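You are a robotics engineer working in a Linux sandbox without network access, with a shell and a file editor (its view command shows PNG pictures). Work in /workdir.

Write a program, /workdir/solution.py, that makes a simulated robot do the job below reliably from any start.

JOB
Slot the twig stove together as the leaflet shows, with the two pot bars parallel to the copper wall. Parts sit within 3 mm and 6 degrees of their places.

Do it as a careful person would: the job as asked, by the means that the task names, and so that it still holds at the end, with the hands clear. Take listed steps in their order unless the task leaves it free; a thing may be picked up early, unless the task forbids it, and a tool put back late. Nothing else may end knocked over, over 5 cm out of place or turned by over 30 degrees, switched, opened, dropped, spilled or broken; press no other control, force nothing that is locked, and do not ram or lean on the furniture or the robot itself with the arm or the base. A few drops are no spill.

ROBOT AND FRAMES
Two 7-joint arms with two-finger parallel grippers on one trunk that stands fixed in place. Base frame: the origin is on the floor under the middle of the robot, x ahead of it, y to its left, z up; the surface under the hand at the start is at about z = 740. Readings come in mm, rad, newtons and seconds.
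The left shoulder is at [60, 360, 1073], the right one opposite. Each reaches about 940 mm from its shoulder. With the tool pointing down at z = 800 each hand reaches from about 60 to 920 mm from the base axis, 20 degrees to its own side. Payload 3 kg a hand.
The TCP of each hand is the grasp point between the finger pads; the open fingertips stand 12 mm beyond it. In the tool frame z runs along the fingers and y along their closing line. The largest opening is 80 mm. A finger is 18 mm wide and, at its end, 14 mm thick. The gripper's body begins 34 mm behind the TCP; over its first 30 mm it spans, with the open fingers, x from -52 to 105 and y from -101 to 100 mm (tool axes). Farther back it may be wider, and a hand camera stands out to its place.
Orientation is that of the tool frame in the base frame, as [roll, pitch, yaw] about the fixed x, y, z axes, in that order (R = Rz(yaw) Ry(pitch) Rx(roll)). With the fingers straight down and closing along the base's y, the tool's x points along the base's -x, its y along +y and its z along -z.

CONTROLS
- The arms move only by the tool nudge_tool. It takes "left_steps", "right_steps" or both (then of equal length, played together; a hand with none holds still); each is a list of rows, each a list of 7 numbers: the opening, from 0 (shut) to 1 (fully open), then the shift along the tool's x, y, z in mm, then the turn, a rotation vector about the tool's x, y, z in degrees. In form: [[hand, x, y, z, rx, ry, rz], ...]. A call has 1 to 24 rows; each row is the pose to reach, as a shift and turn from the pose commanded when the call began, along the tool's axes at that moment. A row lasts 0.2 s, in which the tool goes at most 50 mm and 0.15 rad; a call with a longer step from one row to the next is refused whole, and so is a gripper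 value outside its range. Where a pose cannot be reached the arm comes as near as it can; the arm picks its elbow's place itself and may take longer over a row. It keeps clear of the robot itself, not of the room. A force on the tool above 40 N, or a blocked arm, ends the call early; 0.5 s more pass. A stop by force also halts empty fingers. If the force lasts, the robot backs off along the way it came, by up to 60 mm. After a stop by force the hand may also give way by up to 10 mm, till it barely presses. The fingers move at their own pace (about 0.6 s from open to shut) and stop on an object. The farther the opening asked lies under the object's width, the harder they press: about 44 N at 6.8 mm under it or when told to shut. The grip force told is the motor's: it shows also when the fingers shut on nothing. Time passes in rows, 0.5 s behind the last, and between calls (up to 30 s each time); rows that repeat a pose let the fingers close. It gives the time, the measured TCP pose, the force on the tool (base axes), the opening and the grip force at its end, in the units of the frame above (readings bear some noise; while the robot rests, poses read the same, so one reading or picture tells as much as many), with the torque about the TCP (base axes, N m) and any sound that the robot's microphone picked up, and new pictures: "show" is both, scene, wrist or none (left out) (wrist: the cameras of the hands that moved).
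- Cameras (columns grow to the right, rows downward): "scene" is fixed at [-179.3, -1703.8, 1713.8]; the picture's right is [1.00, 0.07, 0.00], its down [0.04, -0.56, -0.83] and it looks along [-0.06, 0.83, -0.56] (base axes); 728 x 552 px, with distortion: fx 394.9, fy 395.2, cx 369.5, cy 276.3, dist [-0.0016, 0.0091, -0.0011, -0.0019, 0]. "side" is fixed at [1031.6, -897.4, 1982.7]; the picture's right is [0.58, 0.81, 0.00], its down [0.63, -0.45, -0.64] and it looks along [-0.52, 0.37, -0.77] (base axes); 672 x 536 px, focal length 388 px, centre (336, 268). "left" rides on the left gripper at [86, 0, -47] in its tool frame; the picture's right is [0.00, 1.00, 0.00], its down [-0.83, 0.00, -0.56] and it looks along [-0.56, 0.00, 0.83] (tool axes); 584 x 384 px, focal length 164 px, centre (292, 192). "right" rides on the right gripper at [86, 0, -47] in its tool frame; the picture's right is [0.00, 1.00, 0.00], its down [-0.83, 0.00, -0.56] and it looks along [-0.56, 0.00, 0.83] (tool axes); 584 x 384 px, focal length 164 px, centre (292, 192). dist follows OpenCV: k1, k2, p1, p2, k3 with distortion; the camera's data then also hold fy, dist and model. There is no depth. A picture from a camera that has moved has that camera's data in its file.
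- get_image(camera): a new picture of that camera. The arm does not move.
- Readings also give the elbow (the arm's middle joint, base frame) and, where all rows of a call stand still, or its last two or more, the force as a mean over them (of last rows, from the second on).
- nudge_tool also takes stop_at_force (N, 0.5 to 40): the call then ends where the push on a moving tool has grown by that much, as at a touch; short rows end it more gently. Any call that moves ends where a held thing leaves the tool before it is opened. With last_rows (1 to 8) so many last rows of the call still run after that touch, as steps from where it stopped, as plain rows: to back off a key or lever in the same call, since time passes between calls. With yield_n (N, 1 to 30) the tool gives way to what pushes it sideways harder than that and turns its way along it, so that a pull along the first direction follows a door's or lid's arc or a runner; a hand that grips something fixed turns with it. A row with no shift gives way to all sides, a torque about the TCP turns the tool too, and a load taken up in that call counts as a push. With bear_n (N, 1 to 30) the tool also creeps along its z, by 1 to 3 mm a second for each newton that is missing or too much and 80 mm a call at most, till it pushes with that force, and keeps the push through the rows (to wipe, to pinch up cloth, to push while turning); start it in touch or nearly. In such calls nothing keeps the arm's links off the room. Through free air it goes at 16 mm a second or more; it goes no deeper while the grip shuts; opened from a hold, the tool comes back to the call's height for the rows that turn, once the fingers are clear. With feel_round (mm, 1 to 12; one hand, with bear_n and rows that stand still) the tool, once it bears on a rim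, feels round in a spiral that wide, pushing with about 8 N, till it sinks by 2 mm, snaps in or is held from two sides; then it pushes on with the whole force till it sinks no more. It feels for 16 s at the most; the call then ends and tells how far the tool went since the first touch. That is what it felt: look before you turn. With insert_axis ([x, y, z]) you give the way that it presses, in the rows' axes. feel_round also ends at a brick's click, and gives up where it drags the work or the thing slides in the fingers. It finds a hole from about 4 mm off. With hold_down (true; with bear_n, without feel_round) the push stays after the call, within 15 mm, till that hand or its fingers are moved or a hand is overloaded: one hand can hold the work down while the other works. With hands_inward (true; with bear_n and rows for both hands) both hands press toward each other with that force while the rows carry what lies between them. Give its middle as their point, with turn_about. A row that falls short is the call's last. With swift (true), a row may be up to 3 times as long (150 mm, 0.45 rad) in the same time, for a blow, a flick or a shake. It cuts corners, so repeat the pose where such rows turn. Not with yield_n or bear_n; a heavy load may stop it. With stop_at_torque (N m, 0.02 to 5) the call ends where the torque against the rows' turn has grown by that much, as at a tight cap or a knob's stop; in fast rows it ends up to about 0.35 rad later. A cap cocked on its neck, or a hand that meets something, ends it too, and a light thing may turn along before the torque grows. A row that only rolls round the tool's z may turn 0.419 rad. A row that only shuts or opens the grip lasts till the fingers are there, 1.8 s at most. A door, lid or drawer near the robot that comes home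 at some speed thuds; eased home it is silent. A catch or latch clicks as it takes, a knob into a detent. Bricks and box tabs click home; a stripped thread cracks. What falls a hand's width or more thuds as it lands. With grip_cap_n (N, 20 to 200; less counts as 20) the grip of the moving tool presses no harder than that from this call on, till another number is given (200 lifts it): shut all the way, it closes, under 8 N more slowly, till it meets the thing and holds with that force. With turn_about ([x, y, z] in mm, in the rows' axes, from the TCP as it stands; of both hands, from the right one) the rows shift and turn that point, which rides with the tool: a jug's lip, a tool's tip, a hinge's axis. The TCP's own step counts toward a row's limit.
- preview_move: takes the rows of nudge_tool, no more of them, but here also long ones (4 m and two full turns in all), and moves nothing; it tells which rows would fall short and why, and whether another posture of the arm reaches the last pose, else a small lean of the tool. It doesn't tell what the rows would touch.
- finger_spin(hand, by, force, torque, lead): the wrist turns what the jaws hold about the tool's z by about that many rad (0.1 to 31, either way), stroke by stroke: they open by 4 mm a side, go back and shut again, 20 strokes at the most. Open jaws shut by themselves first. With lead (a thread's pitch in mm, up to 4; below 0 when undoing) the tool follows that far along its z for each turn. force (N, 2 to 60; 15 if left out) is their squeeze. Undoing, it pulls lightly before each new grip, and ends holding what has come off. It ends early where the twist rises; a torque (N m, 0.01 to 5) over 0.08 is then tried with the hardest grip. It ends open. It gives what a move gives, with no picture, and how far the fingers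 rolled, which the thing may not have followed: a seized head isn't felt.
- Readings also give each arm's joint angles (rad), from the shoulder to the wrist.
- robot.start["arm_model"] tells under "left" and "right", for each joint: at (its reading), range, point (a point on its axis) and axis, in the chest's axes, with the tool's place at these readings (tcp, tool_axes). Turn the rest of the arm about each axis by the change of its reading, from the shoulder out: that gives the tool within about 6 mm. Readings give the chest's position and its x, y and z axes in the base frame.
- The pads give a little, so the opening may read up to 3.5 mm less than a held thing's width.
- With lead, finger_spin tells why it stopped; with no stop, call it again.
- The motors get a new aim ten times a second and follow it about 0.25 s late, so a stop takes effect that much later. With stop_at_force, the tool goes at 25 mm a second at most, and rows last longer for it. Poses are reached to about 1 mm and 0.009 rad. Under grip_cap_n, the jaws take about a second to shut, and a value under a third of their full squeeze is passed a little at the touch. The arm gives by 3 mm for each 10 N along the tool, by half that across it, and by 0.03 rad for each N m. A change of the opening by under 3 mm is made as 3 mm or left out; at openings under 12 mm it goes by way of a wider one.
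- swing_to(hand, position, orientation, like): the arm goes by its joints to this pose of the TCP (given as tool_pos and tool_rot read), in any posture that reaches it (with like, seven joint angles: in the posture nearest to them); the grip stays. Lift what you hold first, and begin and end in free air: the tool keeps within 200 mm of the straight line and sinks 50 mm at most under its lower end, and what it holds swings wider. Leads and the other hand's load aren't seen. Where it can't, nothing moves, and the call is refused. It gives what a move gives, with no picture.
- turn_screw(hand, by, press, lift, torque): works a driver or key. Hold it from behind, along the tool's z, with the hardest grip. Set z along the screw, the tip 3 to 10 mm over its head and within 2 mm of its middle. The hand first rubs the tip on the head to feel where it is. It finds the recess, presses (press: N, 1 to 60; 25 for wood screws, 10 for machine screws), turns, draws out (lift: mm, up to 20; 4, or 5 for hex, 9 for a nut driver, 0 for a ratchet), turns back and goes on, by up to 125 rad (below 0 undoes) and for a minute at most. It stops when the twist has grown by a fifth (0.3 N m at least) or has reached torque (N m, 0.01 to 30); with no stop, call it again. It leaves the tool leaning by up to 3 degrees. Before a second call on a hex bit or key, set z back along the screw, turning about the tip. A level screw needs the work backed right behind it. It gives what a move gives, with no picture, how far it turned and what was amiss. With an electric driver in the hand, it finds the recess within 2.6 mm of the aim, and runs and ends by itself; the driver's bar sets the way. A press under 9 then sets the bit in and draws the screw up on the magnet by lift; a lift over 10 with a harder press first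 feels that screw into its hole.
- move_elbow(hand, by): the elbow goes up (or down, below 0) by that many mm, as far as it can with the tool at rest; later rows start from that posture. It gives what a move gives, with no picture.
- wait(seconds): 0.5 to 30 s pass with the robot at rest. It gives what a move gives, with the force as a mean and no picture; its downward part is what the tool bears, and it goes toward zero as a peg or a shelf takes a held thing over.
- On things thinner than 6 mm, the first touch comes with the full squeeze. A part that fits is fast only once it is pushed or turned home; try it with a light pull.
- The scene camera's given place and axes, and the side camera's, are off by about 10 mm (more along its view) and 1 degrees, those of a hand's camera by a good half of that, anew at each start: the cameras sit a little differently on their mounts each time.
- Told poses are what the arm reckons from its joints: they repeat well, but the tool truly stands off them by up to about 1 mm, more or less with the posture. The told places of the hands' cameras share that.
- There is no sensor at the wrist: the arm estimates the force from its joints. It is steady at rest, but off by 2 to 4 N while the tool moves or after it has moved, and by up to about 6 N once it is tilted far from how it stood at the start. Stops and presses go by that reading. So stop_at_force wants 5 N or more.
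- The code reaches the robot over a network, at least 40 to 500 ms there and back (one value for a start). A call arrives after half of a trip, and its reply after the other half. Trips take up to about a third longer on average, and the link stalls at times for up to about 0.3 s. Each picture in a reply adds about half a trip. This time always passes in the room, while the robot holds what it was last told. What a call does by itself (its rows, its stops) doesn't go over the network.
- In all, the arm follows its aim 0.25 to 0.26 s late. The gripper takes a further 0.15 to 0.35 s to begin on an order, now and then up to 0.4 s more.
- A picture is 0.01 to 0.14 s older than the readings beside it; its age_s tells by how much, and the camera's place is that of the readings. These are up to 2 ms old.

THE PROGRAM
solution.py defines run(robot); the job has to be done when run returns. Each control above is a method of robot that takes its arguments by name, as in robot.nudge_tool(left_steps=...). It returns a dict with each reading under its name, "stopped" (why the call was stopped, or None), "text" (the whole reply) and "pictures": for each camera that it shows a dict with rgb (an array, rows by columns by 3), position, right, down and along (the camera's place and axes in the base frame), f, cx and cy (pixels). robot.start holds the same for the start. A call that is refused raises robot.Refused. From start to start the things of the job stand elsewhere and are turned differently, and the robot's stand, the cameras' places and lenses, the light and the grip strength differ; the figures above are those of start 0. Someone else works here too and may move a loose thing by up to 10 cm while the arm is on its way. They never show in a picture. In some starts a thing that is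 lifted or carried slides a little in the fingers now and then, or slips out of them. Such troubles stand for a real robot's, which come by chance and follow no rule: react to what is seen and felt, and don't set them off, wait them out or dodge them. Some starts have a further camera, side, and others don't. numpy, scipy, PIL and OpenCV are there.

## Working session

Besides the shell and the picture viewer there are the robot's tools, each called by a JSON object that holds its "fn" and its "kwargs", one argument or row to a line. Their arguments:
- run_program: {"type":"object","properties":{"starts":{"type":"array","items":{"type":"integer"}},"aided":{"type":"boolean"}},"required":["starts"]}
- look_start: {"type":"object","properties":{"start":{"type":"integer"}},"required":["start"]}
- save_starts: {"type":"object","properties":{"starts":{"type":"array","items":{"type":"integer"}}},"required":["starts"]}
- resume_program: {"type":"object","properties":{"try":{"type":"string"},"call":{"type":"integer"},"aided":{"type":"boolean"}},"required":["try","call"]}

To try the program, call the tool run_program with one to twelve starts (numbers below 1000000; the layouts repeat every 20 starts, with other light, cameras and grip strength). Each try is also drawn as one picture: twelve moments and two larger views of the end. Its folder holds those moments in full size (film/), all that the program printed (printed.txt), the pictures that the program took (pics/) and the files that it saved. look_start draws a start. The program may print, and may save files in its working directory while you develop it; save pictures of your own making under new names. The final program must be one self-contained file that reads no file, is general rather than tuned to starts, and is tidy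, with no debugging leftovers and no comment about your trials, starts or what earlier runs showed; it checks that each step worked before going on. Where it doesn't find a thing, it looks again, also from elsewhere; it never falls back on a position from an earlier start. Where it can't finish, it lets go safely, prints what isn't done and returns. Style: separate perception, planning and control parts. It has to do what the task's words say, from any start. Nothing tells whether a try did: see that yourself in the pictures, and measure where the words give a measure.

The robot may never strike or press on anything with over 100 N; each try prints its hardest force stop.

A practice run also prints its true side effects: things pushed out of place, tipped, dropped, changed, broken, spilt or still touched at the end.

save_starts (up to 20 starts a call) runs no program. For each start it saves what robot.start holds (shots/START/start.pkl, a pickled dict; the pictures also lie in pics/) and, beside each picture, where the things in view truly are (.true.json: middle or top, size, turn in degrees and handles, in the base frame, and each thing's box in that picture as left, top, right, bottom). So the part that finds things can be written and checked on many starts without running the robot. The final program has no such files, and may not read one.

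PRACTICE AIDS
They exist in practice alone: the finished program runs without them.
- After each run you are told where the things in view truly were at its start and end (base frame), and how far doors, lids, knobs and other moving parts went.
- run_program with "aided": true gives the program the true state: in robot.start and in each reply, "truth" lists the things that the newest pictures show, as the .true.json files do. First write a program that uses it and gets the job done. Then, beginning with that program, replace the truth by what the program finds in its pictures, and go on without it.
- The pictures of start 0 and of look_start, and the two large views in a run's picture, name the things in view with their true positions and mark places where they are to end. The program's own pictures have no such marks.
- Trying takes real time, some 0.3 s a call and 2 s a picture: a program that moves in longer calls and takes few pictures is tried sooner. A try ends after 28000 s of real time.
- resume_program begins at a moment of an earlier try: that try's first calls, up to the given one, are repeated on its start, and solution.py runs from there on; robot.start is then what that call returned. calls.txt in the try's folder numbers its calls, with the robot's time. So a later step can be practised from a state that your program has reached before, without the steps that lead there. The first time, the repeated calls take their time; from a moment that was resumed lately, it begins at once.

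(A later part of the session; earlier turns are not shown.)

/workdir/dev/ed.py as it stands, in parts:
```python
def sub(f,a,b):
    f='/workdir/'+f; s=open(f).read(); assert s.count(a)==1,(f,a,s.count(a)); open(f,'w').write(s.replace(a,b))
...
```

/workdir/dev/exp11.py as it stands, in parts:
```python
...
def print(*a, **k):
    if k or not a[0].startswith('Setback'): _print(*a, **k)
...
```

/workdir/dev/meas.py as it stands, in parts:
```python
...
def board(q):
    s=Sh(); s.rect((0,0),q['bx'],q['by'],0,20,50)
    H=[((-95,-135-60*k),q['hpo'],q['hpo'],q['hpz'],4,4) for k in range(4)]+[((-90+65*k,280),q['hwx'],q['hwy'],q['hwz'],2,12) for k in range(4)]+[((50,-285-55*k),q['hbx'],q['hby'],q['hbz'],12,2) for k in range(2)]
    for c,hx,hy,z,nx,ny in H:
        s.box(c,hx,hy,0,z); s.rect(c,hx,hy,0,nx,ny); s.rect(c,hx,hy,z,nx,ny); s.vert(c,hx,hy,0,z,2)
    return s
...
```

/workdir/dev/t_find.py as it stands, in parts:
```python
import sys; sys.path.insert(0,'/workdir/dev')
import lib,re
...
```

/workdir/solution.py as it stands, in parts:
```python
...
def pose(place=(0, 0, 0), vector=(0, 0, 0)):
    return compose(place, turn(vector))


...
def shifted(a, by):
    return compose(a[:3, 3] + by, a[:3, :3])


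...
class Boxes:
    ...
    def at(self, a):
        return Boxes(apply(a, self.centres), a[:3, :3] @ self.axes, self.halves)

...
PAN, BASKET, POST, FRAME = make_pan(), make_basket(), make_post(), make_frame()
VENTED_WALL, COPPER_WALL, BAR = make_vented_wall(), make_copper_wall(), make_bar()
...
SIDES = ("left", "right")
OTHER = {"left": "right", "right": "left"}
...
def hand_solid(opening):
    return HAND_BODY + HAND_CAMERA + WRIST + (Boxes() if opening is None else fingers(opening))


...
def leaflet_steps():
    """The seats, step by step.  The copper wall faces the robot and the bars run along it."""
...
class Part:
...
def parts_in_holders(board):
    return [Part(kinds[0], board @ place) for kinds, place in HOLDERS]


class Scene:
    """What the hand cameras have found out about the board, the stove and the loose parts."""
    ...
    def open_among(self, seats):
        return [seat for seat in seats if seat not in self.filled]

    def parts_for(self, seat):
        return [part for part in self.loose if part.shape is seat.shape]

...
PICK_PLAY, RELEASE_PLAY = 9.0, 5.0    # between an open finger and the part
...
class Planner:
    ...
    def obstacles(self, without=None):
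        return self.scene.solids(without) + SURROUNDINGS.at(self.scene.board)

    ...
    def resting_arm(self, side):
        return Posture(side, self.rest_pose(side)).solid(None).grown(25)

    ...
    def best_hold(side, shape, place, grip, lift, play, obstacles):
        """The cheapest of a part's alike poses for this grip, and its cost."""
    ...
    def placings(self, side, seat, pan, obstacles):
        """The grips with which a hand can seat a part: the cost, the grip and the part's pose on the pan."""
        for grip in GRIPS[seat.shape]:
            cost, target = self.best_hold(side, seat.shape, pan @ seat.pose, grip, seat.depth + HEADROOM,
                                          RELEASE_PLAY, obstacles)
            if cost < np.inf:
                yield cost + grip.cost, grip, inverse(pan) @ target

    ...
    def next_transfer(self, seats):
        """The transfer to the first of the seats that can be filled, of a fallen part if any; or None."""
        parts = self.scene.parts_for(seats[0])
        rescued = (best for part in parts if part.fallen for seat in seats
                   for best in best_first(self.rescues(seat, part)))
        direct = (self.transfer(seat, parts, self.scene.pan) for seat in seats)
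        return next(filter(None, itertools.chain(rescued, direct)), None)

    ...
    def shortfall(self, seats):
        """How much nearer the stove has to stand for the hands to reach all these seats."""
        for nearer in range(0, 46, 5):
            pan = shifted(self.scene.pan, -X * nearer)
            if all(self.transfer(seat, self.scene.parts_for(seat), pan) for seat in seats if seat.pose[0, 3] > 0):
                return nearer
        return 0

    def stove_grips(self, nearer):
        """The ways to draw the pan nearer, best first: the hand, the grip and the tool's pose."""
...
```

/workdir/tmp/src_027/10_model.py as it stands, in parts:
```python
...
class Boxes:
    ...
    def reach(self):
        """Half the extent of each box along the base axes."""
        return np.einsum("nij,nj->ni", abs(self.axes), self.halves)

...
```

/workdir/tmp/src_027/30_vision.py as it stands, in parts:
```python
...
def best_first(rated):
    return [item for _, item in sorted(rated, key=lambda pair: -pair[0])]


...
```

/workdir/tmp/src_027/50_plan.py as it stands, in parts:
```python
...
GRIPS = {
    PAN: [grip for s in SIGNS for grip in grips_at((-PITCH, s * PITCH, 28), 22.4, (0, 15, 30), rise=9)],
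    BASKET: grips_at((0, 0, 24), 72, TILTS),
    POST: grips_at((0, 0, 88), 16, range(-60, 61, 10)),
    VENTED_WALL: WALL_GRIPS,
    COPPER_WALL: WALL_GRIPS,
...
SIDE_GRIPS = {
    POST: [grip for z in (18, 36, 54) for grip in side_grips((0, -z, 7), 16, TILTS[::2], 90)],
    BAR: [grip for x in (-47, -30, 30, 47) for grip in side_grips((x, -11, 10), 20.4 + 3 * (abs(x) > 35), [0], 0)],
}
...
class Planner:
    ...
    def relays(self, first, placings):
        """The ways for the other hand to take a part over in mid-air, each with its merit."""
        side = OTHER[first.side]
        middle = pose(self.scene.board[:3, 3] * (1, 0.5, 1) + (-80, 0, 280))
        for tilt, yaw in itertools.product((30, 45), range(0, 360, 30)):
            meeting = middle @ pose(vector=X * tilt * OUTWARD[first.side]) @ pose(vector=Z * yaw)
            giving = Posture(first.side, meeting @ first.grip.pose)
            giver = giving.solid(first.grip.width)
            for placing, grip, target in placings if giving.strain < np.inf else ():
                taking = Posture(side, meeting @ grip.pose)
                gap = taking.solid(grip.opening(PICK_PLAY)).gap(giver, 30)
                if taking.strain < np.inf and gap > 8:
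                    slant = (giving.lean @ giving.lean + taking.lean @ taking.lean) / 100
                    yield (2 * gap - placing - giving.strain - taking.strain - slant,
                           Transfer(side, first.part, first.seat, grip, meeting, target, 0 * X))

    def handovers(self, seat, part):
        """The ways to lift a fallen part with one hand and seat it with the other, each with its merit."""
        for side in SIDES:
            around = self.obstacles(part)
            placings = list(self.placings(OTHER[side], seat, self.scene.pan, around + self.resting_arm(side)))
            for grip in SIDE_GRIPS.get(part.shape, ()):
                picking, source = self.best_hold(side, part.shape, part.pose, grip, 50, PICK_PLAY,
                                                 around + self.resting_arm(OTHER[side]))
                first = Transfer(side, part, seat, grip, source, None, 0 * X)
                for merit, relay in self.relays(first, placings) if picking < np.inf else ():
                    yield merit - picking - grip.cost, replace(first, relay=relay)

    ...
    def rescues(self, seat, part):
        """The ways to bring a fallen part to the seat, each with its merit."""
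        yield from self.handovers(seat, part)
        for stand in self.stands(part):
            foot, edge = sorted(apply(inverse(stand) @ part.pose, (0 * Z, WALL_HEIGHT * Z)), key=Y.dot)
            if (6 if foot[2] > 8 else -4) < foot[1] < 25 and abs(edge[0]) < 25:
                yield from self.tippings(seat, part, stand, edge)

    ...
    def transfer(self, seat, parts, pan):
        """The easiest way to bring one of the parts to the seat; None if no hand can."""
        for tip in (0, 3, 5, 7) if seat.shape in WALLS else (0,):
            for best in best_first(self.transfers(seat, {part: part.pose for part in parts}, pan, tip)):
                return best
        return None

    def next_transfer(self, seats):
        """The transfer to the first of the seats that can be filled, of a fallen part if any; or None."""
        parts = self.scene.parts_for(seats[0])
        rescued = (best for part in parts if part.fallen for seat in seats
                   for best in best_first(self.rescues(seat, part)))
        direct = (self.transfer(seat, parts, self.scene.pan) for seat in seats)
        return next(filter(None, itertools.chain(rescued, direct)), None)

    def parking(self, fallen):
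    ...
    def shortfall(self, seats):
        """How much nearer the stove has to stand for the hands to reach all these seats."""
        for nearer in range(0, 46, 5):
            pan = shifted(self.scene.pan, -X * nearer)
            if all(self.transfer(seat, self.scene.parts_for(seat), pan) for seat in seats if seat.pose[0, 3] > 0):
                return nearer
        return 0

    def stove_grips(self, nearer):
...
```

{"fn": "run_program", "kwargs": {
  "starts": [204,205,206,207,208,209,210,211,212,213,214,215]
}}

```text
start 204: the program ran to its end; ended at 463 s after 272 calls; force stops 0; side effects: none; picture: runs/028_start204/film.png
truly, at the start (base frame, mm): black fire basket middle [616.0, 83.0, 766.0], turned 121.0 degrees; grooved corner post middle [484.0, -205.0, 805.0], turned -90.0 degrees; grooved corner post middle [484.0, -265.0, 805.0], turned -90.0 degrees; grooved corner post middle [484.0, -325.0, 805.0], turned -90.0 degrees; grooved corner post middle [484.0, -385.0, 805.0], turned -90.0 degrees; vented stove wall middle [490.0, 210.0, 790.0], turned -90.0 degrees; vented stove wall middle [555.0, 210.0, 790.0], turned -90.0 degrees; vented stove wall middle [620.0, 210.0, 790.0], turned -90.0 degrees; copper feed wall middle [684.0, 210.0, 790.0], turned -90.0 degrees; black top frame middle [629.0, -245.0, 758.0], turned -90.0 degrees; pot bar middle [629.0, -355.0, 761.0], turned 0.0 degrees; pot bar middle [629.0, -410.0, 761.0], turned 0.0 degrees; square ash pan middle [604.0, -70.0, 765.0], turned -90.0 degrees; twig stove board middle [579.0, -70.0, 751.0], turned -90.0 degrees
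truly, at the end (base frame, mm): black fire basket middle [604.0, -70.0, 778.0], turned -160.0 degrees; grooved corner post middle [658.0, -124.0, 817.0], turned -90.0 degrees; grooved corner post middle [658.0, -16.0, 817.0], turned -90.0 degrees; grooved corner post middle [550.0, -124.0, 817.0], turned -90.0 degrees; grooved corner post middle [550.0, -16.0, 817.0], turned -90.0 degrees; vented stove wall middle [604.0, -15.0, 822.0], turned 0.0 degrees; vented stove wall middle [604.0, -124.0, 822.0], turned 0.0 degrees; vented stove wall middle [658.0, -70.0, 822.0], turned -90.0 degrees; copper feed wall middle [550.0, -69.0, 822.0], turned -90.0 degrees; black top frame middle [603.0, -69.0, 872.0], turned -90.0 degrees; pot bar middle [581.0, -70.0, 878.0], turned 90.0 degrees; pot bar middle [626.0, -69.0, 878.0], turned 90.0 degrees; teal pack towel middle [616.0, -812.0, 761.0], its own corners [[712.0, -731.0, 741.0], [686.0, -805.0, 741.0], [575.0, -914.0, 758.0], [632.0, -741.0, 747.0]], 22% lying open
The stove is assembled.

start 205: the program ran to its end; ended at 553 s after 272 calls; force stops 0; side effects: none; picture: runs/028_start205/film.png
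truly, at the start (base frame, mm): black fire basket middle [468.0, 182.0, 764.0], turned 103.0 degrees; grooved corner post middle [534.0, -55.0, 805.0], turned -90.0 degrees; grooved corner post middle [534.0, -115.0, 805.0], turned -90.0 degrees; grooved corner post middle [534.0, -175.0, 805.0], turned -90.0 degrees; grooved corner post middle [534.0, -235.0, 805.0], turned -90.0 degrees; vented stove wall middle [540.0, 360.0, 790.0], turned -90.0 degrees; vented stove wall middle [605.0, 360.0, 790.0], turned -90.0 degrees; vented stove wall middle [670.0, 360.0, 790.0], turned -90.0 degrees; copper feed wall middle [734.0, 360.0, 790.0], turned -90.0 degrees; black top frame middle [684.0, -73.0, 758.0], turned -179.0 degrees; pot bar middle [679.0, -205.0, 761.0], turned 0.0 degrees; pot bar middle [679.0, -260.0, 761.0], turned 0.0 degrees; square ash pan middle [654.0, 80.0, 765.0], turned -90.0 degrees; twig stove board middle [629.0, 80.0, 751.0], turned -90.0 degrees; twig stove leaflet middle [921.0, 16.0, 873.0], turned -85.0 degrees
truly, at the end (base frame, mm): black fire basket middle [655.0, 80.0, 778.0], turned 134.0 degrees; grooved corner post middle [708.0, 26.0, 817.0], turned -90.0 degrees; grooved corner post middle [600.0, 26.0, 817.0], turned -90.0 degrees; grooved corner post middle [600.0, 134.0, 817.0], turned -90.0 degrees; grooved corner post middle [708.0, 134.0, 817.0], turned -180.0 degrees; vented stove wall middle [654.0, 134.0, 822.0], turned 0.0 degrees; vented stove wall middle [654.0, 26.0, 822.0], turned 0.0 degrees; vented stove wall middle [708.0, 79.0, 822.0], turned -90.0 degrees; copper feed wall middle [600.0, 81.0, 822.0], turned -90.0 degrees; black top frame middle [653.0, 79.0, 873.0], turned -90.0 degrees; pot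 bar middle [675.0, 80.0, 879.0], turned 90.0 degrees; pot bar middle [631.0, 80.0, 879.0], turned 90.0 degrees
The stove is assembled.

start 206: the program ran to its end; ended at 513 s after 272 calls; force stops 0; side effects: none; picture: runs/028_start206/film.png
truly, at the start (base frame, mm): black fire basket middle [628.0, 181.0, 766.0], turned -102.0 degrees; grooved corner post middle [534.0, -105.0, 805.0], turned -90.0 degrees; grooved corner post middle [534.0, -165.0, 805.0], turned -90.0 degrees; grooved corner post middle [534.0, -225.0, 805.0], turned -90.0 degrees; grooved corner post middle [534.0, -285.0, 805.0], turned -90.0 degrees; vented stove wall middle [540.0, 310.0, 790.0], turned -90.0 degrees; vented stove wall middle [605.0, 310.0, 790.0], turned -90.0 degrees; vented stove wall middle [670.0, 310.0, 790.0], turned -90.0 degrees; copper feed wall middle [734.0, 310.0, 790.0], turned -90.0 degrees; black top frame middle [667.0, -139.0, 758.0], turned -81.0 degrees; pot bar middle [679.0, -255.0, 761.0], turned 0.0 degrees; pot bar middle [679.0, -310.0, 761.0], turned 0.0 degrees; square ash pan middle [654.0, 30.0, 765.0], turned -90.0 degrees; twig stove board middle [629.0, 30.0, 751.0], turned -90.0 degrees; twig stove leaflet middle [914.0, -75.0, 873.0], turned -87.0 degrees
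truly, at the end (base frame, mm): black fire basket middle [654.0, 30.0, 778.0], turned -154.0 degrees; grooved corner post middle [708.0, -24.0, 817.0], turned -90.0 degrees; grooved corner post middle [600.0, -24.0, 817.0], turned -90.0 degrees; grooved corner post middle [600.0, 84.0, 817.0], turned -90.0 degrees; grooved corner post middle [708.0, 84.0, 817.0], turned 90.0 degrees; vented stove wall middle [654.0, 84.0, 822.0], turned 0.0 degrees; vented stove wall middle [654.0, -25.0, 822.0], turned 0.0 degrees; vented stove wall middle [708.0, 29.0, 822.0], turned -90.0 degrees; copper feed wall middle [600.0, 30.0, 822.0], turned -90.0 degrees; black top frame middle [654.0, 30.0, 873.0], turned -90.0 degrees; pot bar middle [632.0, 30.0, 879.0], turned 90.0 degrees; pot bar middle [676.0, 31.0, 879.0], turned 90.0 degrees
The stove is assembled.

start 207: the program ran to its end; ended at 441 s after 260 calls; force stops 0; side effects: none; picture: runs/028_start207/film.png
truly, at the start (base frame, mm): black fire basket middle [524.0, -70.0, 765.0], turned -132.0 degrees; grooved corner post middle [584.0, -155.0, 805.0], turned -90.0 degrees; grooved corner post middle [584.0, -215.0, 805.0], turned -90.0 degrees; grooved corner post middle [584.0, -275.0, 805.0], turned -90.0 degrees; grooved corner post middle [584.0, -335.0, 805.0], turned -90.0 degrees; vented stove wall middle [590.0, 260.0, 790.0], turned -90.0 degrees; vented stove wall middle [655.0, 260.0, 790.0], turned -90.0 degrees; vented stove wall middle [720.0, 260.0, 790.0], turned -90.0 degrees; copper feed wall middle [784.0, 260.0, 790.0], turned -90.0 degrees; black top frame middle [729.0, -195.0, 758.0], turned -90.0 degrees; pot bar middle [729.0, -305.0, 761.0], turned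 0.0 degrees; pot bar middle [729.0, -360.0, 761.0], turned 0.0 degrees; square ash pan middle [704.0, -20.0, 765.0], turned -90.0 degrees; twig stove board middle [679.0, -20.0, 751.0], turned -90.0 degrees
truly, at the end (base frame, mm): black fire basket middle [704.0, -19.0, 778.0], turned -172.0 degrees; grooved corner post middle [758.0, -74.0, 817.0], turned -90.0 degrees; grooved corner post middle [650.0, -74.0, 817.0], turned -90.0 degrees; grooved corner post middle [650.0, 34.0, 817.0], turned -90.0 degrees; grooved corner post middle [758.0, 34.0, 817.0], turned 180.0 degrees; vented stove wall middle [758.0, -20.0, 822.0], turned -90.0 degrees; vented stove wall middle [704.0, -74.0, 822.0], turned 0.0 degrees; vented stove wall middle [704.0, 34.0, 822.0], turned 0.0 degrees; copper feed wall middle [650.0, -20.0, 822.0], turned -90.0 degrees; black top frame middle [703.0, -19.0, 872.0], turned -90.0 degrees; pot bar middle [725.0, -20.0, 878.0], turned 90.0 degrees; pot bar middle [681.0, -19.0, 878.0], turned 90.0 degrees
The stove is assembled.

start 208: the program ran to its end; ended at 529 s after 266 calls; force stops 0; side effects: none; picture: runs/028_start208/film.png
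truly, at the start (base frame, mm): black fire basket middle [486.0, 201.0, 766.0], turned -33.0 degrees; grooved corner post middle [534.0, -55.0, 805.0], turned -90.0 degrees; grooved corner post middle [534.0, -115.0, 805.0], turned -90.0 degrees; grooved corner post middle [534.0, -175.0, 805.0], turned -90.0 degrees; grooved corner post middle [534.0, -235.0, 805.0], turned -90.0 degrees; vented stove wall middle [540.0, 360.0, 790.0], turned -90.0 degrees; vented stove wall middle [605.0, 360.0, 790.0], turned -90.0 degrees; vented stove wall middle [670.0, 360.0, 790.0], turned -90.0 degrees; copper feed wall middle [734.0, 360.0, 790.0], turned -90.0 degrees; black top frame middle [655.0, -98.0, 758.0], turned 48.0 degrees; pot bar middle [679.0, -205.0, 761.0], turned 0.0 degrees; pot bar middle [679.0, -260.0, 761.0], turned 0.0 degrees; square ash pan middle [654.0, 80.0, 765.0], turned -90.0 degrees; twig stove board middle [629.0, 80.0, 751.0], turned -90.0 degrees; twig stove leaflet middle [925.0, 95.0, 873.0], turned -97.0 degrees
truly, at the end (base frame, mm): black fire basket middle [655.0, 80.0, 778.0], turned -3.0 degrees; grooved corner post middle [708.0, 26.0, 817.0], turned -90.0 degrees; grooved corner post middle [600.0, 26.0, 817.0], turned -90.0 degrees; grooved corner post middle [600.0, 134.0, 817.0], turned -90.0 degrees; grooved corner post middle [708.0, 134.0, 817.0], turned -180.0 degrees; vented stove wall middle [654.0, 134.0, 822.0], turned 0.0 degrees; vented stove wall middle [654.0, 26.0, 822.0], turned 0.0 degrees; vented stove wall middle [708.0, 80.0, 822.0], turned -90.0 degrees; copper feed wall middle [600.0, 81.0, 822.0], turned -90.0 degrees; black top frame middle [653.0, 80.0, 873.0], turned 90.0 degrees; pot bar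 middle [676.0, 81.0, 879.0], turned 90.0 degrees; pot bar middle [631.0, 81.0, 879.0], turned 90.0 degrees
The stove is assembled.

start 209: the program ran to its end; ended at 457 s after 275 calls; force stops 0; side effects: none; picture: runs/028_start209/film.png
truly, at the start (base frame, mm): black fire basket middle [525.0, 6.0, 766.0], turned 84.0 degrees; grooved corner post middle [584.0, -205.0, 805.0], turned -90.0 degrees; grooved corner post middle [584.0, -265.0, 805.0], turned -90.0 degrees; grooved corner post middle [584.0, -325.0, 805.0], turned -90.0 degrees; grooved corner post middle [584.0, -385.0, 805.0], turned -90.0 degrees; vented stove wall middle [590.0, 210.0, 790.0], turned -90.0 degrees; vented stove wall middle [655.0, 210.0, 790.0], turned -90.0 degrees; vented stove wall middle [720.0, 210.0, 790.0], turned -90.0 degrees; copper feed wall middle [784.0, 210.0, 790.0], turned -90.0 degrees; black top frame middle [729.0, -245.0, 758.0], turned -90.0 degrees; pot bar middle [729.0, -355.0, 761.0], turned 0.0 degrees; pot bar middle [729.0, -410.0, 761.0], turned 0.0 degrees; twig stove board middle [679.0, -70.0, 751.0], turned -90.0 degrees; square ash pan middle [704.0, -70.0, 765.0], turned -90.0 degrees
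truly, at the end (base frame, mm): black fire basket middle [704.0, -69.0, 778.0], turned 168.0 degrees; grooved corner post middle [758.0, -124.0, 817.0], turned -90.0 degrees; grooved corner post middle [650.0, -124.0, 817.0], turned -90.0 degrees; grooved corner post middle [650.0, -16.0, 817.0], turned -90.0 degrees; grooved corner post middle [758.0, -16.0, 817.0], turned -180.0 degrees; vented stove wall middle [704.0, -16.0, 822.0], turned 0.0 degrees; vented stove wall middle [758.0, -71.0, 822.0], turned -90.0 degrees; vented stove wall middle [704.0, -124.0, 822.0], turned 0.0 degrees; copper feed wall middle [650.0, -69.0, 822.0], turned -90.0 degrees; black top frame middle [703.0, -70.0, 873.0], turned -90.0 degrees; pot bar middle [725.0, -69.0, 879.0], turned 90.0 degrees; pot bar middle [682.0, -70.0, 878.0], turned 90.0 degrees
The stove is assembled.

start 210: the program ran to its end; ended at 463 s after 262 calls; force stops 0; side effects: none; picture: runs/028_start210/film.png
truly, at the start (base frame, mm): black fire basket middle [676.0, 195.0, 766.0], turned -172.0 degrees; grooved corner post middle [584.0, -105.0, 805.0], turned -90.0 degrees; grooved corner post middle [584.0, -165.0, 805.0], turned -90.0 degrees; grooved corner post middle [584.0, -225.0, 805.0], turned -90.0 degrees; grooved corner post middle [584.0, -285.0, 805.0], turned -90.0 degrees; vented stove wall middle [590.0, 310.0, 790.0], turned -90.0 degrees; vented stove wall middle [655.0, 310.0, 790.0], turned -90.0 degrees; vented stove wall middle [720.0, 310.0, 790.0], turned -90.0 degrees; copper feed wall middle [784.0, 310.0, 790.0], turned -90.0 degrees; black top frame middle [729.0, -145.0, 758.0], turned -90.0 degrees; pot bar middle [729.0, -255.0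, 761.0], turned 0.0 degrees; pot bar middle [729.0, -310.0, 761.0], turned 0.0 degrees; square ash pan middle [704.0, 30.0, 765.0], turned -90.0 degrees; twig stove board middle [679.0, 30.0, 751.0], turned -90.0 degrees
truly, at the end (base frame, mm): black fire basket middle [704.0, 30.0, 778.0], turned -79.0 degrees; grooved corner post middle [650.0, 84.0, 817.0], turned -90.0 degrees; grooved corner post middle [650.0, -24.0, 817.0], turned -90.0 degrees; grooved corner post middle [758.0, 85.0, 817.0], turned -180.0 degrees; grooved corner post middle [758.0, -24.0, 817.0], turned -180.0 degrees; vented stove wall middle [704.0, 84.0, 822.0], turned 0.0 degrees; vented stove wall middle [758.0, 30.0, 822.0], turned -90.0 degrees; vented stove wall middle [704.0, -24.0, 822.0], turned 0.0 degrees; copper feed wall middle [650.0, 30.0, 822.0], turned -90.0 degrees; black top frame middle [703.0, 30.0, 873.0], turned -90.0 degrees; pot bar middle [726.0, 31.0, 879.0], turned 90.0 degrees; pot bar middle [681.0, 30.0, 879.0], turned 90.0 degrees
The stove is assembled.

start 211: the program ran to its end; ended at 495 s after 265 calls; force stops 0; side effects: none; picture: runs/028_start211/film.png
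truly, at the start (base frame, mm): black fire basket middle [590.0, 164.0, 766.0], turned -71.0 degrees; grooved corner post middle [634.0, -105.0, 805.0], turned -90.0 degrees; grooved corner post middle [634.0, -165.0, 805.0], turned -90.0 degrees; grooved corner post middle [634.0, -225.0, 805.0], turned -90.0 degrees; grooved corner post middle [634.0, -285.0, 805.0], turned -90.0 degrees; vented stove wall middle [640.0, 310.0, 790.0], turned -90.0 degrees; vented stove wall middle [705.0, 310.0, 790.0], turned -90.0 degrees; vented stove wall middle [770.0, 310.0, 790.0], turned -90.0 degrees; copper feed wall middle [834.0, 310.0, 790.0], turned -90.0 degrees; black top frame middle [806.0, -146.0, 758.0], turned 99.0 degrees; pot bar middle [779.0, -255.0, 761.0], turned 0.0 degrees; pot bar middle [779.0, -310.0, 761.0], turned 0.0 degrees; square ash pan middle [754.0, 30.0, 765.0], turned -90.0 degrees; twig stove board middle [729.0, 30.0, 751.0], turned -90.0 degrees
truly, at the end (base frame, mm): black fire basket middle [753.0, 30.0, 778.0], turned 66.0 degrees; grooved corner post middle [808.0, 84.0, 817.0], turned 0.0 degrees; grooved corner post middle [700.0, -24.0, 817.0], turned -90.0 degrees; grooved corner post middle [700.0, 84.0, 817.0], turned -180.0 degrees; grooved corner post middle [808.0, -24.0, 817.0], turned -180.0 degrees; vented stove wall middle [808.0, 30.0, 822.0], turned -90.0 degrees; vented stove wall middle [754.0, -24.0, 822.0], turned 0.0 degrees; vented stove wall middle [754.0, 84.0, 822.0], turned 0.0 degrees; copper feed wall middle [700.0, 31.0, 822.0], turned -90.0 degrees; black top frame middle [753.0, 31.0, 872.0], turned 90.0 degrees; pot bar middle [775.0, 31.0, 879.0], turned 90.0 degrees; pot bar middle [732.0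, 30.0, 878.0], turned 90.0 degrees
The stove is assembled.

start 212: the program ran to its end; ended at 516 s after 271 calls; force stops 0; side effects: none; picture: runs/028_start212/film.png
truly, at the start (base frame, mm): black fire basket middle [610.0, 61.0, 766.0], turned -122.0 degrees; grooved corner post middle [634.0, -55.0, 805.0], turned -90.0 degrees; grooved corner post middle [634.0, -115.0, 805.0], turned -90.0 degrees; grooved corner post middle [634.0, -175.0, 805.0], turned -90.0 degrees; grooved corner post middle [634.0, -235.0, 805.0], turned -90.0 degrees; vented stove wall middle [640.0, 360.0, 790.0], turned -90.0 degrees; vented stove wall middle [705.0, 360.0, 790.0], turned -90.0 degrees; vented stove wall middle [770.0, 360.0, 790.0], turned -90.0 degrees; copper feed wall middle [834.0, 360.0, 790.0], turned -90.0 degrees; black top frame middle [779.0, -95.0, 758.0], turned -90.0 degrees; pot bar middle [779.0, -205.0, 761.0], turned 0.0 degrees; pot bar middle [779.0, -260.0, 761.0], turned 0.0 degrees; twig stove board middle [729.0, 80.0, 751.0], turned -90.0 degrees; square ash pan middle [754.0, 80.0, 765.0], turned -90.0 degrees
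truly, at the end (base frame, mm): black fire basket middle [754.0, 80.0, 778.0], turned -99.0 degrees; grooved corner post middle [808.0, 134.0, 817.0], turned 0.0 degrees; grooved corner post middle [700.0, 134.0, 817.0], turned 180.0 degrees; grooved corner post middle [700.0, 27.0, 817.0], turned -90.0 degrees; grooved corner post middle [808.0, 26.0, 817.0], turned 180.0 degrees; vented stove wall middle [808.0, 80.0, 822.0], turned -90.0 degrees; vented stove wall middle [754.0, 27.0, 822.0], turned 0.0 degrees; vented stove wall middle [754.0, 134.0, 822.0], turned 0.0 degrees; copper feed wall middle [700.0, 80.0, 822.0], turned -90.0 degrees; black top frame middle [754.0, 81.0, 873.0], turned -90.0 degrees; pot bar middle [775.0, 81.0, 879.0], turned 90.0 degrees; pot bar middle [732.0, 80.0, 879.0], turned 90.0 degrees
The stove is assembled.

start 213: the program ran to its end; ended at 514 s after 269 calls; force stops 0; side effects: none; picture: runs/028_start213/film.png
truly, at the start (base frame, mm): black fire basket middle [678.0, 123.0, 766.0], turned 124.0 degrees; grooved corner post middle [534.0, -155.0, 805.0], turned -90.0 degrees; grooved corner post middle [534.0, -215.0, 805.0], turned -90.0 degrees; grooved corner post middle [534.0, -275.0, 805.0], turned -90.0 degrees; grooved corner post middle [534.0, -335.0, 805.0], turned -90.0 degrees; vented stove wall middle [540.0, 260.0, 790.0], turned -90.0 degrees; vented stove wall middle [605.0, 260.0, 790.0], turned -90.0 degrees; vented stove wall middle [670.0, 260.0, 790.0], turned -90.0 degrees; copper feed wall middle [734.0, 260.0, 790.0], turned -90.0 degrees; black top frame middle [679.0, -195.0, 758.0], turned -90.0 degrees; pot bar middle [679.0, -305.0, 761.0], turned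 0.0 degrees; pot bar middle [679.0, -360.0, 761.0], turned 0.0 degrees; square ash pan middle [654.0, -20.0, 765.0], turned -90.0 degrees; twig stove board middle [629.0, -20.0, 751.0], turned -90.0 degrees
truly, at the end (base frame, mm): black fire basket middle [654.0, -20.0, 778.0], turned -132.0 degrees; grooved corner post middle [708.0, -74.0, 817.0], turned -90.0 degrees; grooved corner post middle [708.0, 34.0, 817.0], turned -89.0 degrees; grooved corner post middle [600.0, -74.0, 817.0], turned -90.0 degrees; grooved corner post middle [600.0, 34.0, 817.0], turned -90.0 degrees; vented stove wall middle [654.0, 34.0, 822.0], turned 0.0 degrees; vented stove wall middle [654.0, -74.0, 822.0], turned 0.0 degrees; vented stove wall middle [708.0, -20.0, 822.0], turned -90.0 degrees; copper feed wall middle [600.0, -20.0, 822.0], turned -90.0 degrees; black top frame middle [654.0, -19.0, 873.0], turned -90.0 degrees; pot bar middle [631.0, -19.0, 879.0], turned 90.0 degrees; pot bar middle [676.0, -20.0, 879.0], turned 90.0 degrees
The stove is assembled.

start 214: the program ran to its end; ended at 558 s after 278 calls; force stops 0; side effects: none; picture: runs/028_start214/film.png
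truly, at the start (base frame, mm): black fire basket middle [600.0, 294.0, 766.0], turned -45.0 degrees; grooved corner post middle [534.0, -5.0, 805.0], turned -90.0 degrees; grooved corner post middle [534.0, -65.0, 805.0], turned -90.0 degrees; grooved corner post middle [534.0, -125.0, 805.0], turned -90.0 degrees; grooved corner post middle [534.0, -185.0, 805.0], turned -90.0 degrees; vented stove wall middle [540.0, 410.0, 790.0], turned -90.0 degrees; vented stove wall middle [605.0, 410.0, 790.0], turned -90.0 degrees; vented stove wall middle [670.0, 410.0, 790.0], turned -90.0 degrees; copper feed wall middle [734.0, 410.0, 790.0], turned -90.0 degrees; black top frame middle [679.0, -45.0, 758.0], turned -90.0 degrees; pot bar middle [679.0, -155.0, 761.0], turned 0.0 degrees; pot bar middle [679.0, -210.0, 761.0], turned 0.0 degrees; square ash pan middle [654.0, 130.0, 765.0], turned -90.0 degrees; twig stove board middle [629.0, 130.0, 751.0], turned -90.0 degrees
truly, at the end (base frame, mm): black fire basket middle [654.0, 130.0, 778.0], turned 24.0 degrees; grooved corner post middle [708.0, 76.0, 817.0], turned 90.0 degrees; grooved corner post middle [708.0, 184.0, 817.0], turned -90.0 degrees; grooved corner post middle [600.0, 76.0, 817.0], turned -90.0 degrees; grooved corner post middle [600.0, 184.0, 817.0], turned -90.0 degrees; vented stove wall middle [654.0, 184.0, 822.0], turned 0.0 degrees; vented stove wall middle [654.0, 76.0, 822.0], turned 0.0 degrees; vented stove wall middle [708.0, 130.0, 822.0], turned -90.0 degrees; copper feed wall middle [600.0, 131.0, 822.0], turned -90.0 degrees; black top frame middle [653.0, 130.0, 872.0], turned -90.0 degrees; pot bar middle [676.0, 130.0, 878.0], turned -90.0 degrees; pot bar middle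 [631.0, 130.0, 878.0], turned 90.0 degrees
The stove is assembled.

start 215: the program ran to its end; ended at 526 s after 268 calls; force stops 0; side effects: none; picture: runs/028_start215/film.png
truly, at the start (base frame, mm): black fire basket middle [423.0, 120.0, 765.0], turned -18.0 degrees; grooved corner post middle [484.0, -5.0, 805.0], turned -90.0 degrees; grooved corner post middle [484.0, -65.0, 805.0], turned -90.0 degrees; grooved corner post middle [484.0, -125.0, 805.0], turned -90.0 degrees; grooved corner post middle [484.0, -185.0, 805.0], turned -90.0 degrees; vented stove wall middle [490.0, 410.0, 790.0], turned -90.0 degrees; vented stove wall middle [555.0, 410.0, 790.0], turned -90.0 degrees; vented stove wall middle [620.0, 410.0, 790.0], turned -90.0 degrees; copper feed wall middle [684.0, 410.0, 790.0], turned -90.0 degrees; black top frame middle [592.0, -60.0, 758.0], turned -79.0 degrees; pot bar middle [629.0, -155.0, 761.0], turned 0.0 degrees; pot bar middle [629.0, -210.0, 761.0], turned 0.0 degrees; square ash pan middle [604.0, 130.0, 765.0], turned -90.0 degrees; twig stove board middle [579.0, 130.0, 751.0], turned -90.0 degrees; twig stove leaflet middle [880.0, 167.0, 873.0], turned -83.0 degrees
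truly, at the end (base frame, mm): black fire basket middle [603.0, 131.0, 778.0], turned -9.0 degrees; grooved corner post middle [658.0, 184.0, 817.0], turned -90.0 degrees; grooved corner post middle [658.0, 76.0, 817.0], turned -90.0 degrees; grooved corner post middle [550.0, 185.0, 817.0], turned -90.0 degrees; grooved corner post middle [550.0, 76.0, 817.0], turned -90.0 degrees; vented stove wall middle [604.0, 184.0, 822.0], turned 0.0 degrees; vented stove wall middle [604.0, 76.0, 822.0], turned 0.0 degrees; vented stove wall middle [658.0, 130.0, 822.0], turned -90.0 degrees; copper feed wall middle [550.0, 131.0, 822.0], turned -90.0 degrees; black top frame middle [604.0, 131.0, 873.0], turned -90.0 degrees; pot bar middle [626.0, 131.0, 879.0], turned 90.0 degrees; pot bar middle [582.0, 131.0, 879.0], turned 90.0 degrees; teal pack towel middle [615.0, -612.0, 761.0], its own corners [[711.0, -531.0, 741.0], [686.0, -605.0, 741.0], [575.0, -714.0, 758.0], [632.0, -541.0, 747.0]], 22% lying open
The stove is assembled.
```

```bash
cd /workdir && cp solution.py tmp/solution_028.py && ls dev && cat > dev/t_grid.py <<'EOF'
import os; os.environ['OMP_NUM_THREADS']='1'
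import sys; sys.path.insert(0,'/workdir'); sys.dont_write_bytecode=True
from solution import *
from multiprocessing import Pool
def one(a):
    x,y,yaw,bask,fr=a
    s=Scene(); s.board=pose((x,y,749),Z*yaw); s.pan=s.board@pose((25,0,0))
    s.loose=[Part(FRAME,s.board@pose((fr[0],fr[1],0),Z*fr[2])),Part(BASKET,s.board@pose((*bask,0)))]+parts_in_holders(s.board)
    [p for p in s.loose if p.shape is VENTED_WALL][-1].shape=COPPER_WALL
    P=Planner(s); steps=leaflet_steps(); allseats=[q for st in steps for q in st]; out=[]; near=0
    for st in steps:
        while seats:=s.open_among(st):
            if seats==st and st[0].shape is POST:
                near=P.shortfall(s.open_among(allseats))
                if near:
                    if P.stove_grips(near): s.pan=shifted(s.pan,-X*near)
                    else: out.append('nogrip')
            t=P.next_transfer(seats)
            if not t:
                out.append('FAIL '+seats[0].shape.name); s.loose.remove(s.parts_for(seats[0])[-1]); s.filled.append(seats[0]); continue
            s.loose.remove(t.part); s.filled.append(t.seat)
    return a,near,out
if __name__=='__main__':
    r=np.random.default_rng(1); jobs=[]
    for x in (529,579,679,729,779,829):
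        for y in (-120,-70,30,130,180):
            ang=r.uniform(70,200); 
            jobs.append((x,y,0,tuple(np.round((25+165*np.cos(np.radians(ang)),165*np.sin(np.radians(ang))))),tuple(np.round((50+r.uniform(-30,30),-175+r.uniform(-15,15),r.uniform(-180,180))))))
    with Pool(2) as p:
        for a,near,out in p.imap(one,jobs): print(a[:2],[int(v) for v in a[3]+a[4]],near,out,flush=True)
EOF
time python dev/t_grid.py
```

```text
base.py
build.sh
chk.py
drops.py
ed.py
elb.py
exp1.py
exp10.py
exp11.py
exp12.py
exp2.py
exp3.py
exp4.py
exp5.py
exp6.py
exp7.py
exp8.py
exp9.py
fit003.pkl
fit003b.pkl
ik.py
lib.py
meas.py
meas2.py
show.py
showf.py
showp.py
showt.py
stat.py
sum.py
t1.py
t_board.py
t_elbow.py
t_evid.py
t_exam.py
t_find.py
t_find2.py
t_find3.py
t_find4.py
t_hand.py
t_held.py
t_lying.py
t_pan.py
t_pan2.py
t_pin.py
t_plan.py
t_slide.py
t_slot.py
t_survey.py
t_tip.py
t_wall.py
tail.py
tr.sh
tr2.py
tru.py
tune.py
unused.py
vis.py
(529, -120) [-95, 114, 77, -186, 162] 0 []
(529, -70) [-33, 155, 45, -165, -33] 0 []
(529, 30) [-104, 103, 22, -167, 14] 0 []
(529, 130) [-39, 152, 67, -181, -17] 0 []
(529, 180) [32, 165, 44, -184, -86] 0 []
(579, -120) [-136, 36, 37, -175, 173] 0 []
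(579, -70) [-134, -43, 63, -174, -80] 0 []
(579, 30) [22, 165, 78, -175, -138] 0 []
(579, 130) [-119, 80, 67, -172, 150] 0 []
(579, 180) [67, 159, 52, -176, -158] 0 []
(679, -120) [-123, 74, 71, -172, -86] 0 []
(679, -70) [-140, 2, 51, -175, 91] 0 []
(679, 30) [27, 165, 69, -170, 103] 0 []
(679, 130) [11, 164, 68, -184, -151] 0 []
(679, 180) [-140, -3, 72, -164, -10] 0 []
(729, -120) [-19, 159, 20, -171, 79] 0 []
(729, -70) [-140, 4, 37, -184, 50] 0 []
(729, 30) [-139, 15, 78, -185, -6] 0 []
(729, 130) [-139, -18, 45, -172, -171] 15 []
(729, 180) [-127, 63, 75, -165, 139] 0 []
(779, -120) [-126, 68, 35, -167, -104] 5 ['FAIL copper wall']
(779, -70) [-140, 6, 24, -165, -121] 15 []
(779, 30) [-54, 145, 39, -169, -116] 25 []
(779, 130) [-61, 141, 20, -182, -28] 0 ['FAIL vented wall', 'FAIL pot bar', 'FAIL pot bar']
(779, 180) [43, 164, 58, -179, 81] 0 ['FAIL pot bar', 'FAIL pot bar']
(829, -120) [-125, 70, 46, -164, 48] 0 ['FAIL vented wall', 'FAIL vented wall', 'FAIL copper wall', 'FAIL pot bar']
(829, -70) [-139, 13, 41, -174, -109] 0 ['FAIL corner post', 'FAIL vented wall', 'FAIL vented wall', 'FAIL copper wall', 'FAIL pot bar']
(829, 30) [-131, -55, 35, -182, -154] 0 ['FAIL vented wall', 'FAIL copper wall', 'FAIL pot bar', 'FAIL pot bar']
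(829, 130) [-14, 160, 66, -169, -134] 0 ['FAIL vented wall', 'FAIL copper wall', 'FAIL top frame', 'FAIL pot bar', 'FAIL pot bar']
(829, 180) [-55, 144, 45, -170, -16] 0 ['FAIL vented wall', 'FAIL copper wall', 'FAIL top frame', 'FAIL pot bar', 'FAIL pot bar']
real	0m47.176s
user	1m31.196s
sys	0m0.072s
```

```bash
cd /workdir && cat > /tmp/e.py <<'EOF'
import sys; sys.path.insert(0,'/workdir/dev')
from ed import *
sub('src/50_plan.py', '''        """How much nearer the stove has to stand for the hands to reach all these seats."""
        for nearer in range(0, 46, 5):
            pan = shifted(self.scene.pan, -X * nearer)
            if all(self.transfer(seat, self.scene.parts_for(seat), pan) for seat in seats if seat.pose[0, 3] > 0):
                return nearer
        return 0
''', '''        """How much nearer the stove has to stand for the hands to reach as many of these seats as they can."""
        def needed(seat):
            return next((nearer for nearer in range(0, 46, 5)
                         if self.transfer(seat, self.scene.parts_for(seat), shifted(self.scene.pan, -X * nearer))), 0)

        return max(map(needed, seats))
''')
sub('src/50_plan.py', '''        """The ways to lift a fallen part with one hand and seat it with the other, each with its merit."""''',
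 '''        """The ways to lift a part with one hand and seat it with the other, each with its merit."""''')
sub('src/50_plan.py', '''            for grip in SIDE_GRIPS.get(part.shape, ()):
                picking, source''', '''            for grip in (SIDE_GRIPS if part.fallen else GRIPS).get(part.shape, ()):
                picking, source''')
sub('src/50_plan.py', '''        """The ways to bring a fallen part to the seat, each with its merit."""''', '''        """The ways to bring a part to the seat that has fallen or is out of the seating hand's reach."""''')
sub('src/50_plan.py', '''        parts = self.scene.parts_for(seats[0])
        rescued = (best for part in parts if part.fallen for seat in seats
                   for best in best_first(self.rescues(seat, part)))
        direct = (self.transfer(seat, parts, self.scene.pan) for seat in seats)
        return next(filter(None, itertools.chain(rescued, direct)), None)
''', '''        def rescued(fallen):
            return (best for part in parts if part.fallen == fallen for seat in seats
                    for best in best_first(self.rescues(seat, part)))

        parts = self.scene.parts_for(seats[0])
        direct = (self.transfer(seat, parts, self.scene.pan) for seat in seats)
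        return next(filter(None, itertools.chain(rescued(True), direct, rescued(False))), None)
''')
sub('dev/t_grid.py', "s.loose.remove(t.part); s.filled", "t.relay and out.append(('relay',t.part.shape.name,t.side,t.grip.cost,t.relay.grip.cost,round(time.process_time()-t0,1))); s.loose.remove(t.part); s.filled")
sub('dev/t_grid.py', "t=P.next_transfer(seats)", "t0=time.process_time(); t=P.next_transfer(seats)")
sub('dev/t_grid.py', "import sys;", "import sys, time;")
sub('dev/t_grid.py', "out.append('FAIL '+seats[0].shape.name)", "out.append('FAIL '+seats[0].shape.name+' %.1f'%(time.process_time()-t0))")
sub('dev/t_grid.py', "p.imap(one,jobs)", "p.imap(one,jobs[15:])")
EOF
python /tmp/e.py && dev/build.sh final && time python dev/t_grid.py
```

```text
1983 solution.py
(729, -120) [-19, 159, 20, -171, 79] 0 []
(729, -70) [-140, 4, 37, -184, 50] 0 []
(729, 30) [-139, 15, 78, -185, -6] 0 []
(729, 130) [-139, -18, 45, -172, -171] 15 []
(729, 180) [-127, 63, 75, -165, 139] 0 []
(779, -120) [-126, 68, 35, -167, -104] 5 ['FAIL copper wall 0.2']
(779, -70) [-140, 6, 24, -165, -121] 15 []
(779, 30) [-54, 145, 39, -169, -116] 25 []
(779, 130) [-61, 141, 20, -182, -28] 25 ['FAIL pot bar 1.1']
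(779, 180) [43, 164, 58, -179, 81] 0 ['FAIL pot bar 3.8', 'FAIL pot bar 1.0']
(829, -120) [-125, 70, 46, -164, 48] 25 ['FAIL vented wall 0.1', 'FAIL copper wall 0.2']
(829, -70) [-139, 13, 41, -174, -109] 45 ['FAIL vented wall 0.1', 'FAIL copper wall 0.2']
(829, 30) [-131, -55, 35, -182, -154] 20 ['FAIL vented wall 0.1', 'FAIL copper wall 0.2', 'FAIL pot bar 0.3']
(829, 130) [-14, 160, 66, -169, -134] 0 ['FAIL vented wall 0.1', 'FAIL copper wall 0.1', 'FAIL top frame 0.2', 'FAIL pot bar 1.9', 'FAIL pot bar 0.7']
(829, 180) [-55, 144, 45, -170, -16] 0 ['FAIL vented wall 0.1', 'FAIL copper wall 0.1', 'FAIL top frame 0.3', 'FAIL pot bar 1.6', 'FAIL pot bar 0.5']
real	0m37.711s
user	1m13.940s
sys	0m0.104s
```

```bash
cd /workdir && sed -i 's/itertools.product((30, 45), range(0, 360, 30))/itertools.product((30, 45) if first.part.fallen else [0], range(0, 360, 30))/' src/50_plan.py && dev/build.sh final && sed -i 's/jobs\[15:\]/jobs[22:25]+jobs[27:28]/' dev/t_grid.py && time python dev/t_grid.py
```

```text
1983 solution.py
(779, 30) [-54, 145, 39, -169, -116] 25 []
(779, 130) [-61, 141, 20, -182, -28] 25 ['FAIL pot bar 2.7']
(779, 180) [43, 164, 58, -179, 81] 0 ['FAIL pot bar 7.9', 'FAIL pot bar 1.8']
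(829, 30) [-131, -55, 35, -182, -154] 20 ['FAIL vented wall 0.1', 'FAIL copper wall 0.1', 'FAIL pot bar 0.2']
real	0m17.314s
user	0m28.959s
sys	0m0.052s
```

```bash
cd /workdir && cat > /tmp/t.py <<'EOF'
import sys; sys.path.insert(0,'/workdir'); sys.dont_write_bytecode=True
from solution import *
s=Scene(); s.board=pose((779,130,749)); s.pan=s.board@pose((0,0,0))
s.loose=parts_in_holders(s.board)[-2:]
steps=leaflet_steps(); s.filled=[q for st in steps[:-1] for q in st]
P=Planner(s)
for seat in steps[-1]:
  for side in SIDES:
    pl=list(P.placings(side,seat,s.pan,P.obstacles()+P.resting_arm(OTHER[side])))
    print(seat.pose[0,3],side,'placings',[(round(c),round(g.pose[0,3]),round(g.cost)) for c,g,t in pl])
for part in s.loose:
  for side in SIDES:
    print(part.pose[:2,3],side,[(round(g.pose[0,3]),round(g.cost),round(c)) for g in GRIPS[BAR] for c in [P.best_hold(side,BAR,part.pose,g,50,PICK_PLAY,P.obstacles(part))[0]] if c<np.inf])
for g in GRIPS[BAR]:
  for h in GRIPS[BAR]:
    for al in BAR.alike:
      gap=hand_solid(4).at(g.pose).gap(hand_solid(22).at(al@h.pose))
      if gap>8: print(round(g.pose[0,3]),round(g.pose[0,2],2),round(h.pose[0,3]),round(h.pose[0,2],2),round(al[0,0]),round(gap))
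EOF
python /tmp/t.py | head -40
```

```text
22.0 left placings [(63, 0, 40), (57, 0, 30), (51, 0, 20), (49, 0, 10), (30, 0, 0), (34, 0, 10), (38, 0, 20), (46, 0, 30), (55, 0, 40), (91, -20, 60), (77, -20, 50), (75, -20, 40), (66, -20, 30), (45, -20, 20), (50, -20, 30), (56, -20, 40), (66, -20, 50), (75, -20, 60), (82, 20, 60), (76, 20, 50), (69, 20, 40), (64, 20, 30), (55, 20, 20), (58, 20, 30), (61, 20, 40), (66, 20, 50), (87, 20, 60)]
22.0 right placings []
-22.0 left placings [(62, 0, 40), (56, 0, 30), (40, 0, 20), (25, 0, 10), (13, 0, 0), (25, 0, 10), (36, 0, 20), (46, 0, 30), (55, 0, 40), (90, -20, 60), (75, -20, 50), (56, -20, 40), (45, -20, 30), (33, -20, 20), (45, -20, 30), (56, -20, 40), (66, -20, 50), (75, -20, 60), (81, 20, 60), (75, 20, 50), (67, 20, 40), (45, 20, 30), (33, 20, 20), (45, 20, 30), (56, 20, 40), (66, 20, 50), (87, 20, 60)]
-22.0 right placings [(94, 0, 40), (80, 0, 30), (79, 0, 40), (92, -20, 50), (92, -20, 60), (105, 20, 60), (118, 20, 60)]
[ 829. -155.] left []
[ 829. -155.] right [(0, 30, 31), (0, 20, 12), (0, 10, 19), (0, 0, 35), (0, 10, 10), (0, 20, 6), (0, 30, 37), (-20, 60, 36), (-20, 50, 27), (-20, 40, 12), (-20, 30, 34), (-20, 20, 20), (-20, 30, 0), (-20, 40, 17), (20, 50, 34), (20, 40, 17), (20, 30, 8), (20, 20, 29), (20, 30, 26), (20, 40, 5), (20, 50, 33)]
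[ 829. -210.] left []
[ 829. -210.] right [(0, 30, 37), (0, 20, 19), (0, 10, 10), (0, 0, 25), (0, 10, 0), (0, 20, 10), (0, 30, 42), (-20, 50, 33), (-20, 40, 14), (-20, 30, 26), (-20, 20, 10), (-20, 30, 0), (-20, 40, 21), (20, 50, 39), (20, 40, 23), (20, 30, 10), (20, 20, 20), (20, 30, 16), (20, 40, 5), (20, 50, 38)]
```

```bash
cd /workdir && cp tmp/src_027/50_plan.py src/50_plan.py && cat > /tmp/e.py <<'EOF'
import sys; sys.path.insert(0,'/workdir/dev')
from ed import *
sub('src/50_plan.py', '''        """How much nearer the stove has to stand for the hands to reach all these seats."""
        for nearer in range(0, 46, 5):
            pan = shifted(self.scene.pan, -X * nearer)
            if all(self.transfer(seat, self.scene.parts_for(seat), pan) for seat in seats if seat.pose[0, 3] > 0):
                return nearer
        return 0
''', '''        """How much nearer the stove has to stand for the hands to reach those of the seats on its far side."""
        def needed(seat):
            return next((nearer for nearer in range(0, 46, 5)
                         if self.transfer(seat, self.scene.parts_for(seat), shifted(self.scene.pan, -X * nearer))), 0)

        return max(needed(seat) for seat in seats if seat.pose[0, 3] > 0)
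''')
EOF
python /tmp/e.py && dev/build.sh
```

```text
2042 solution.py
```

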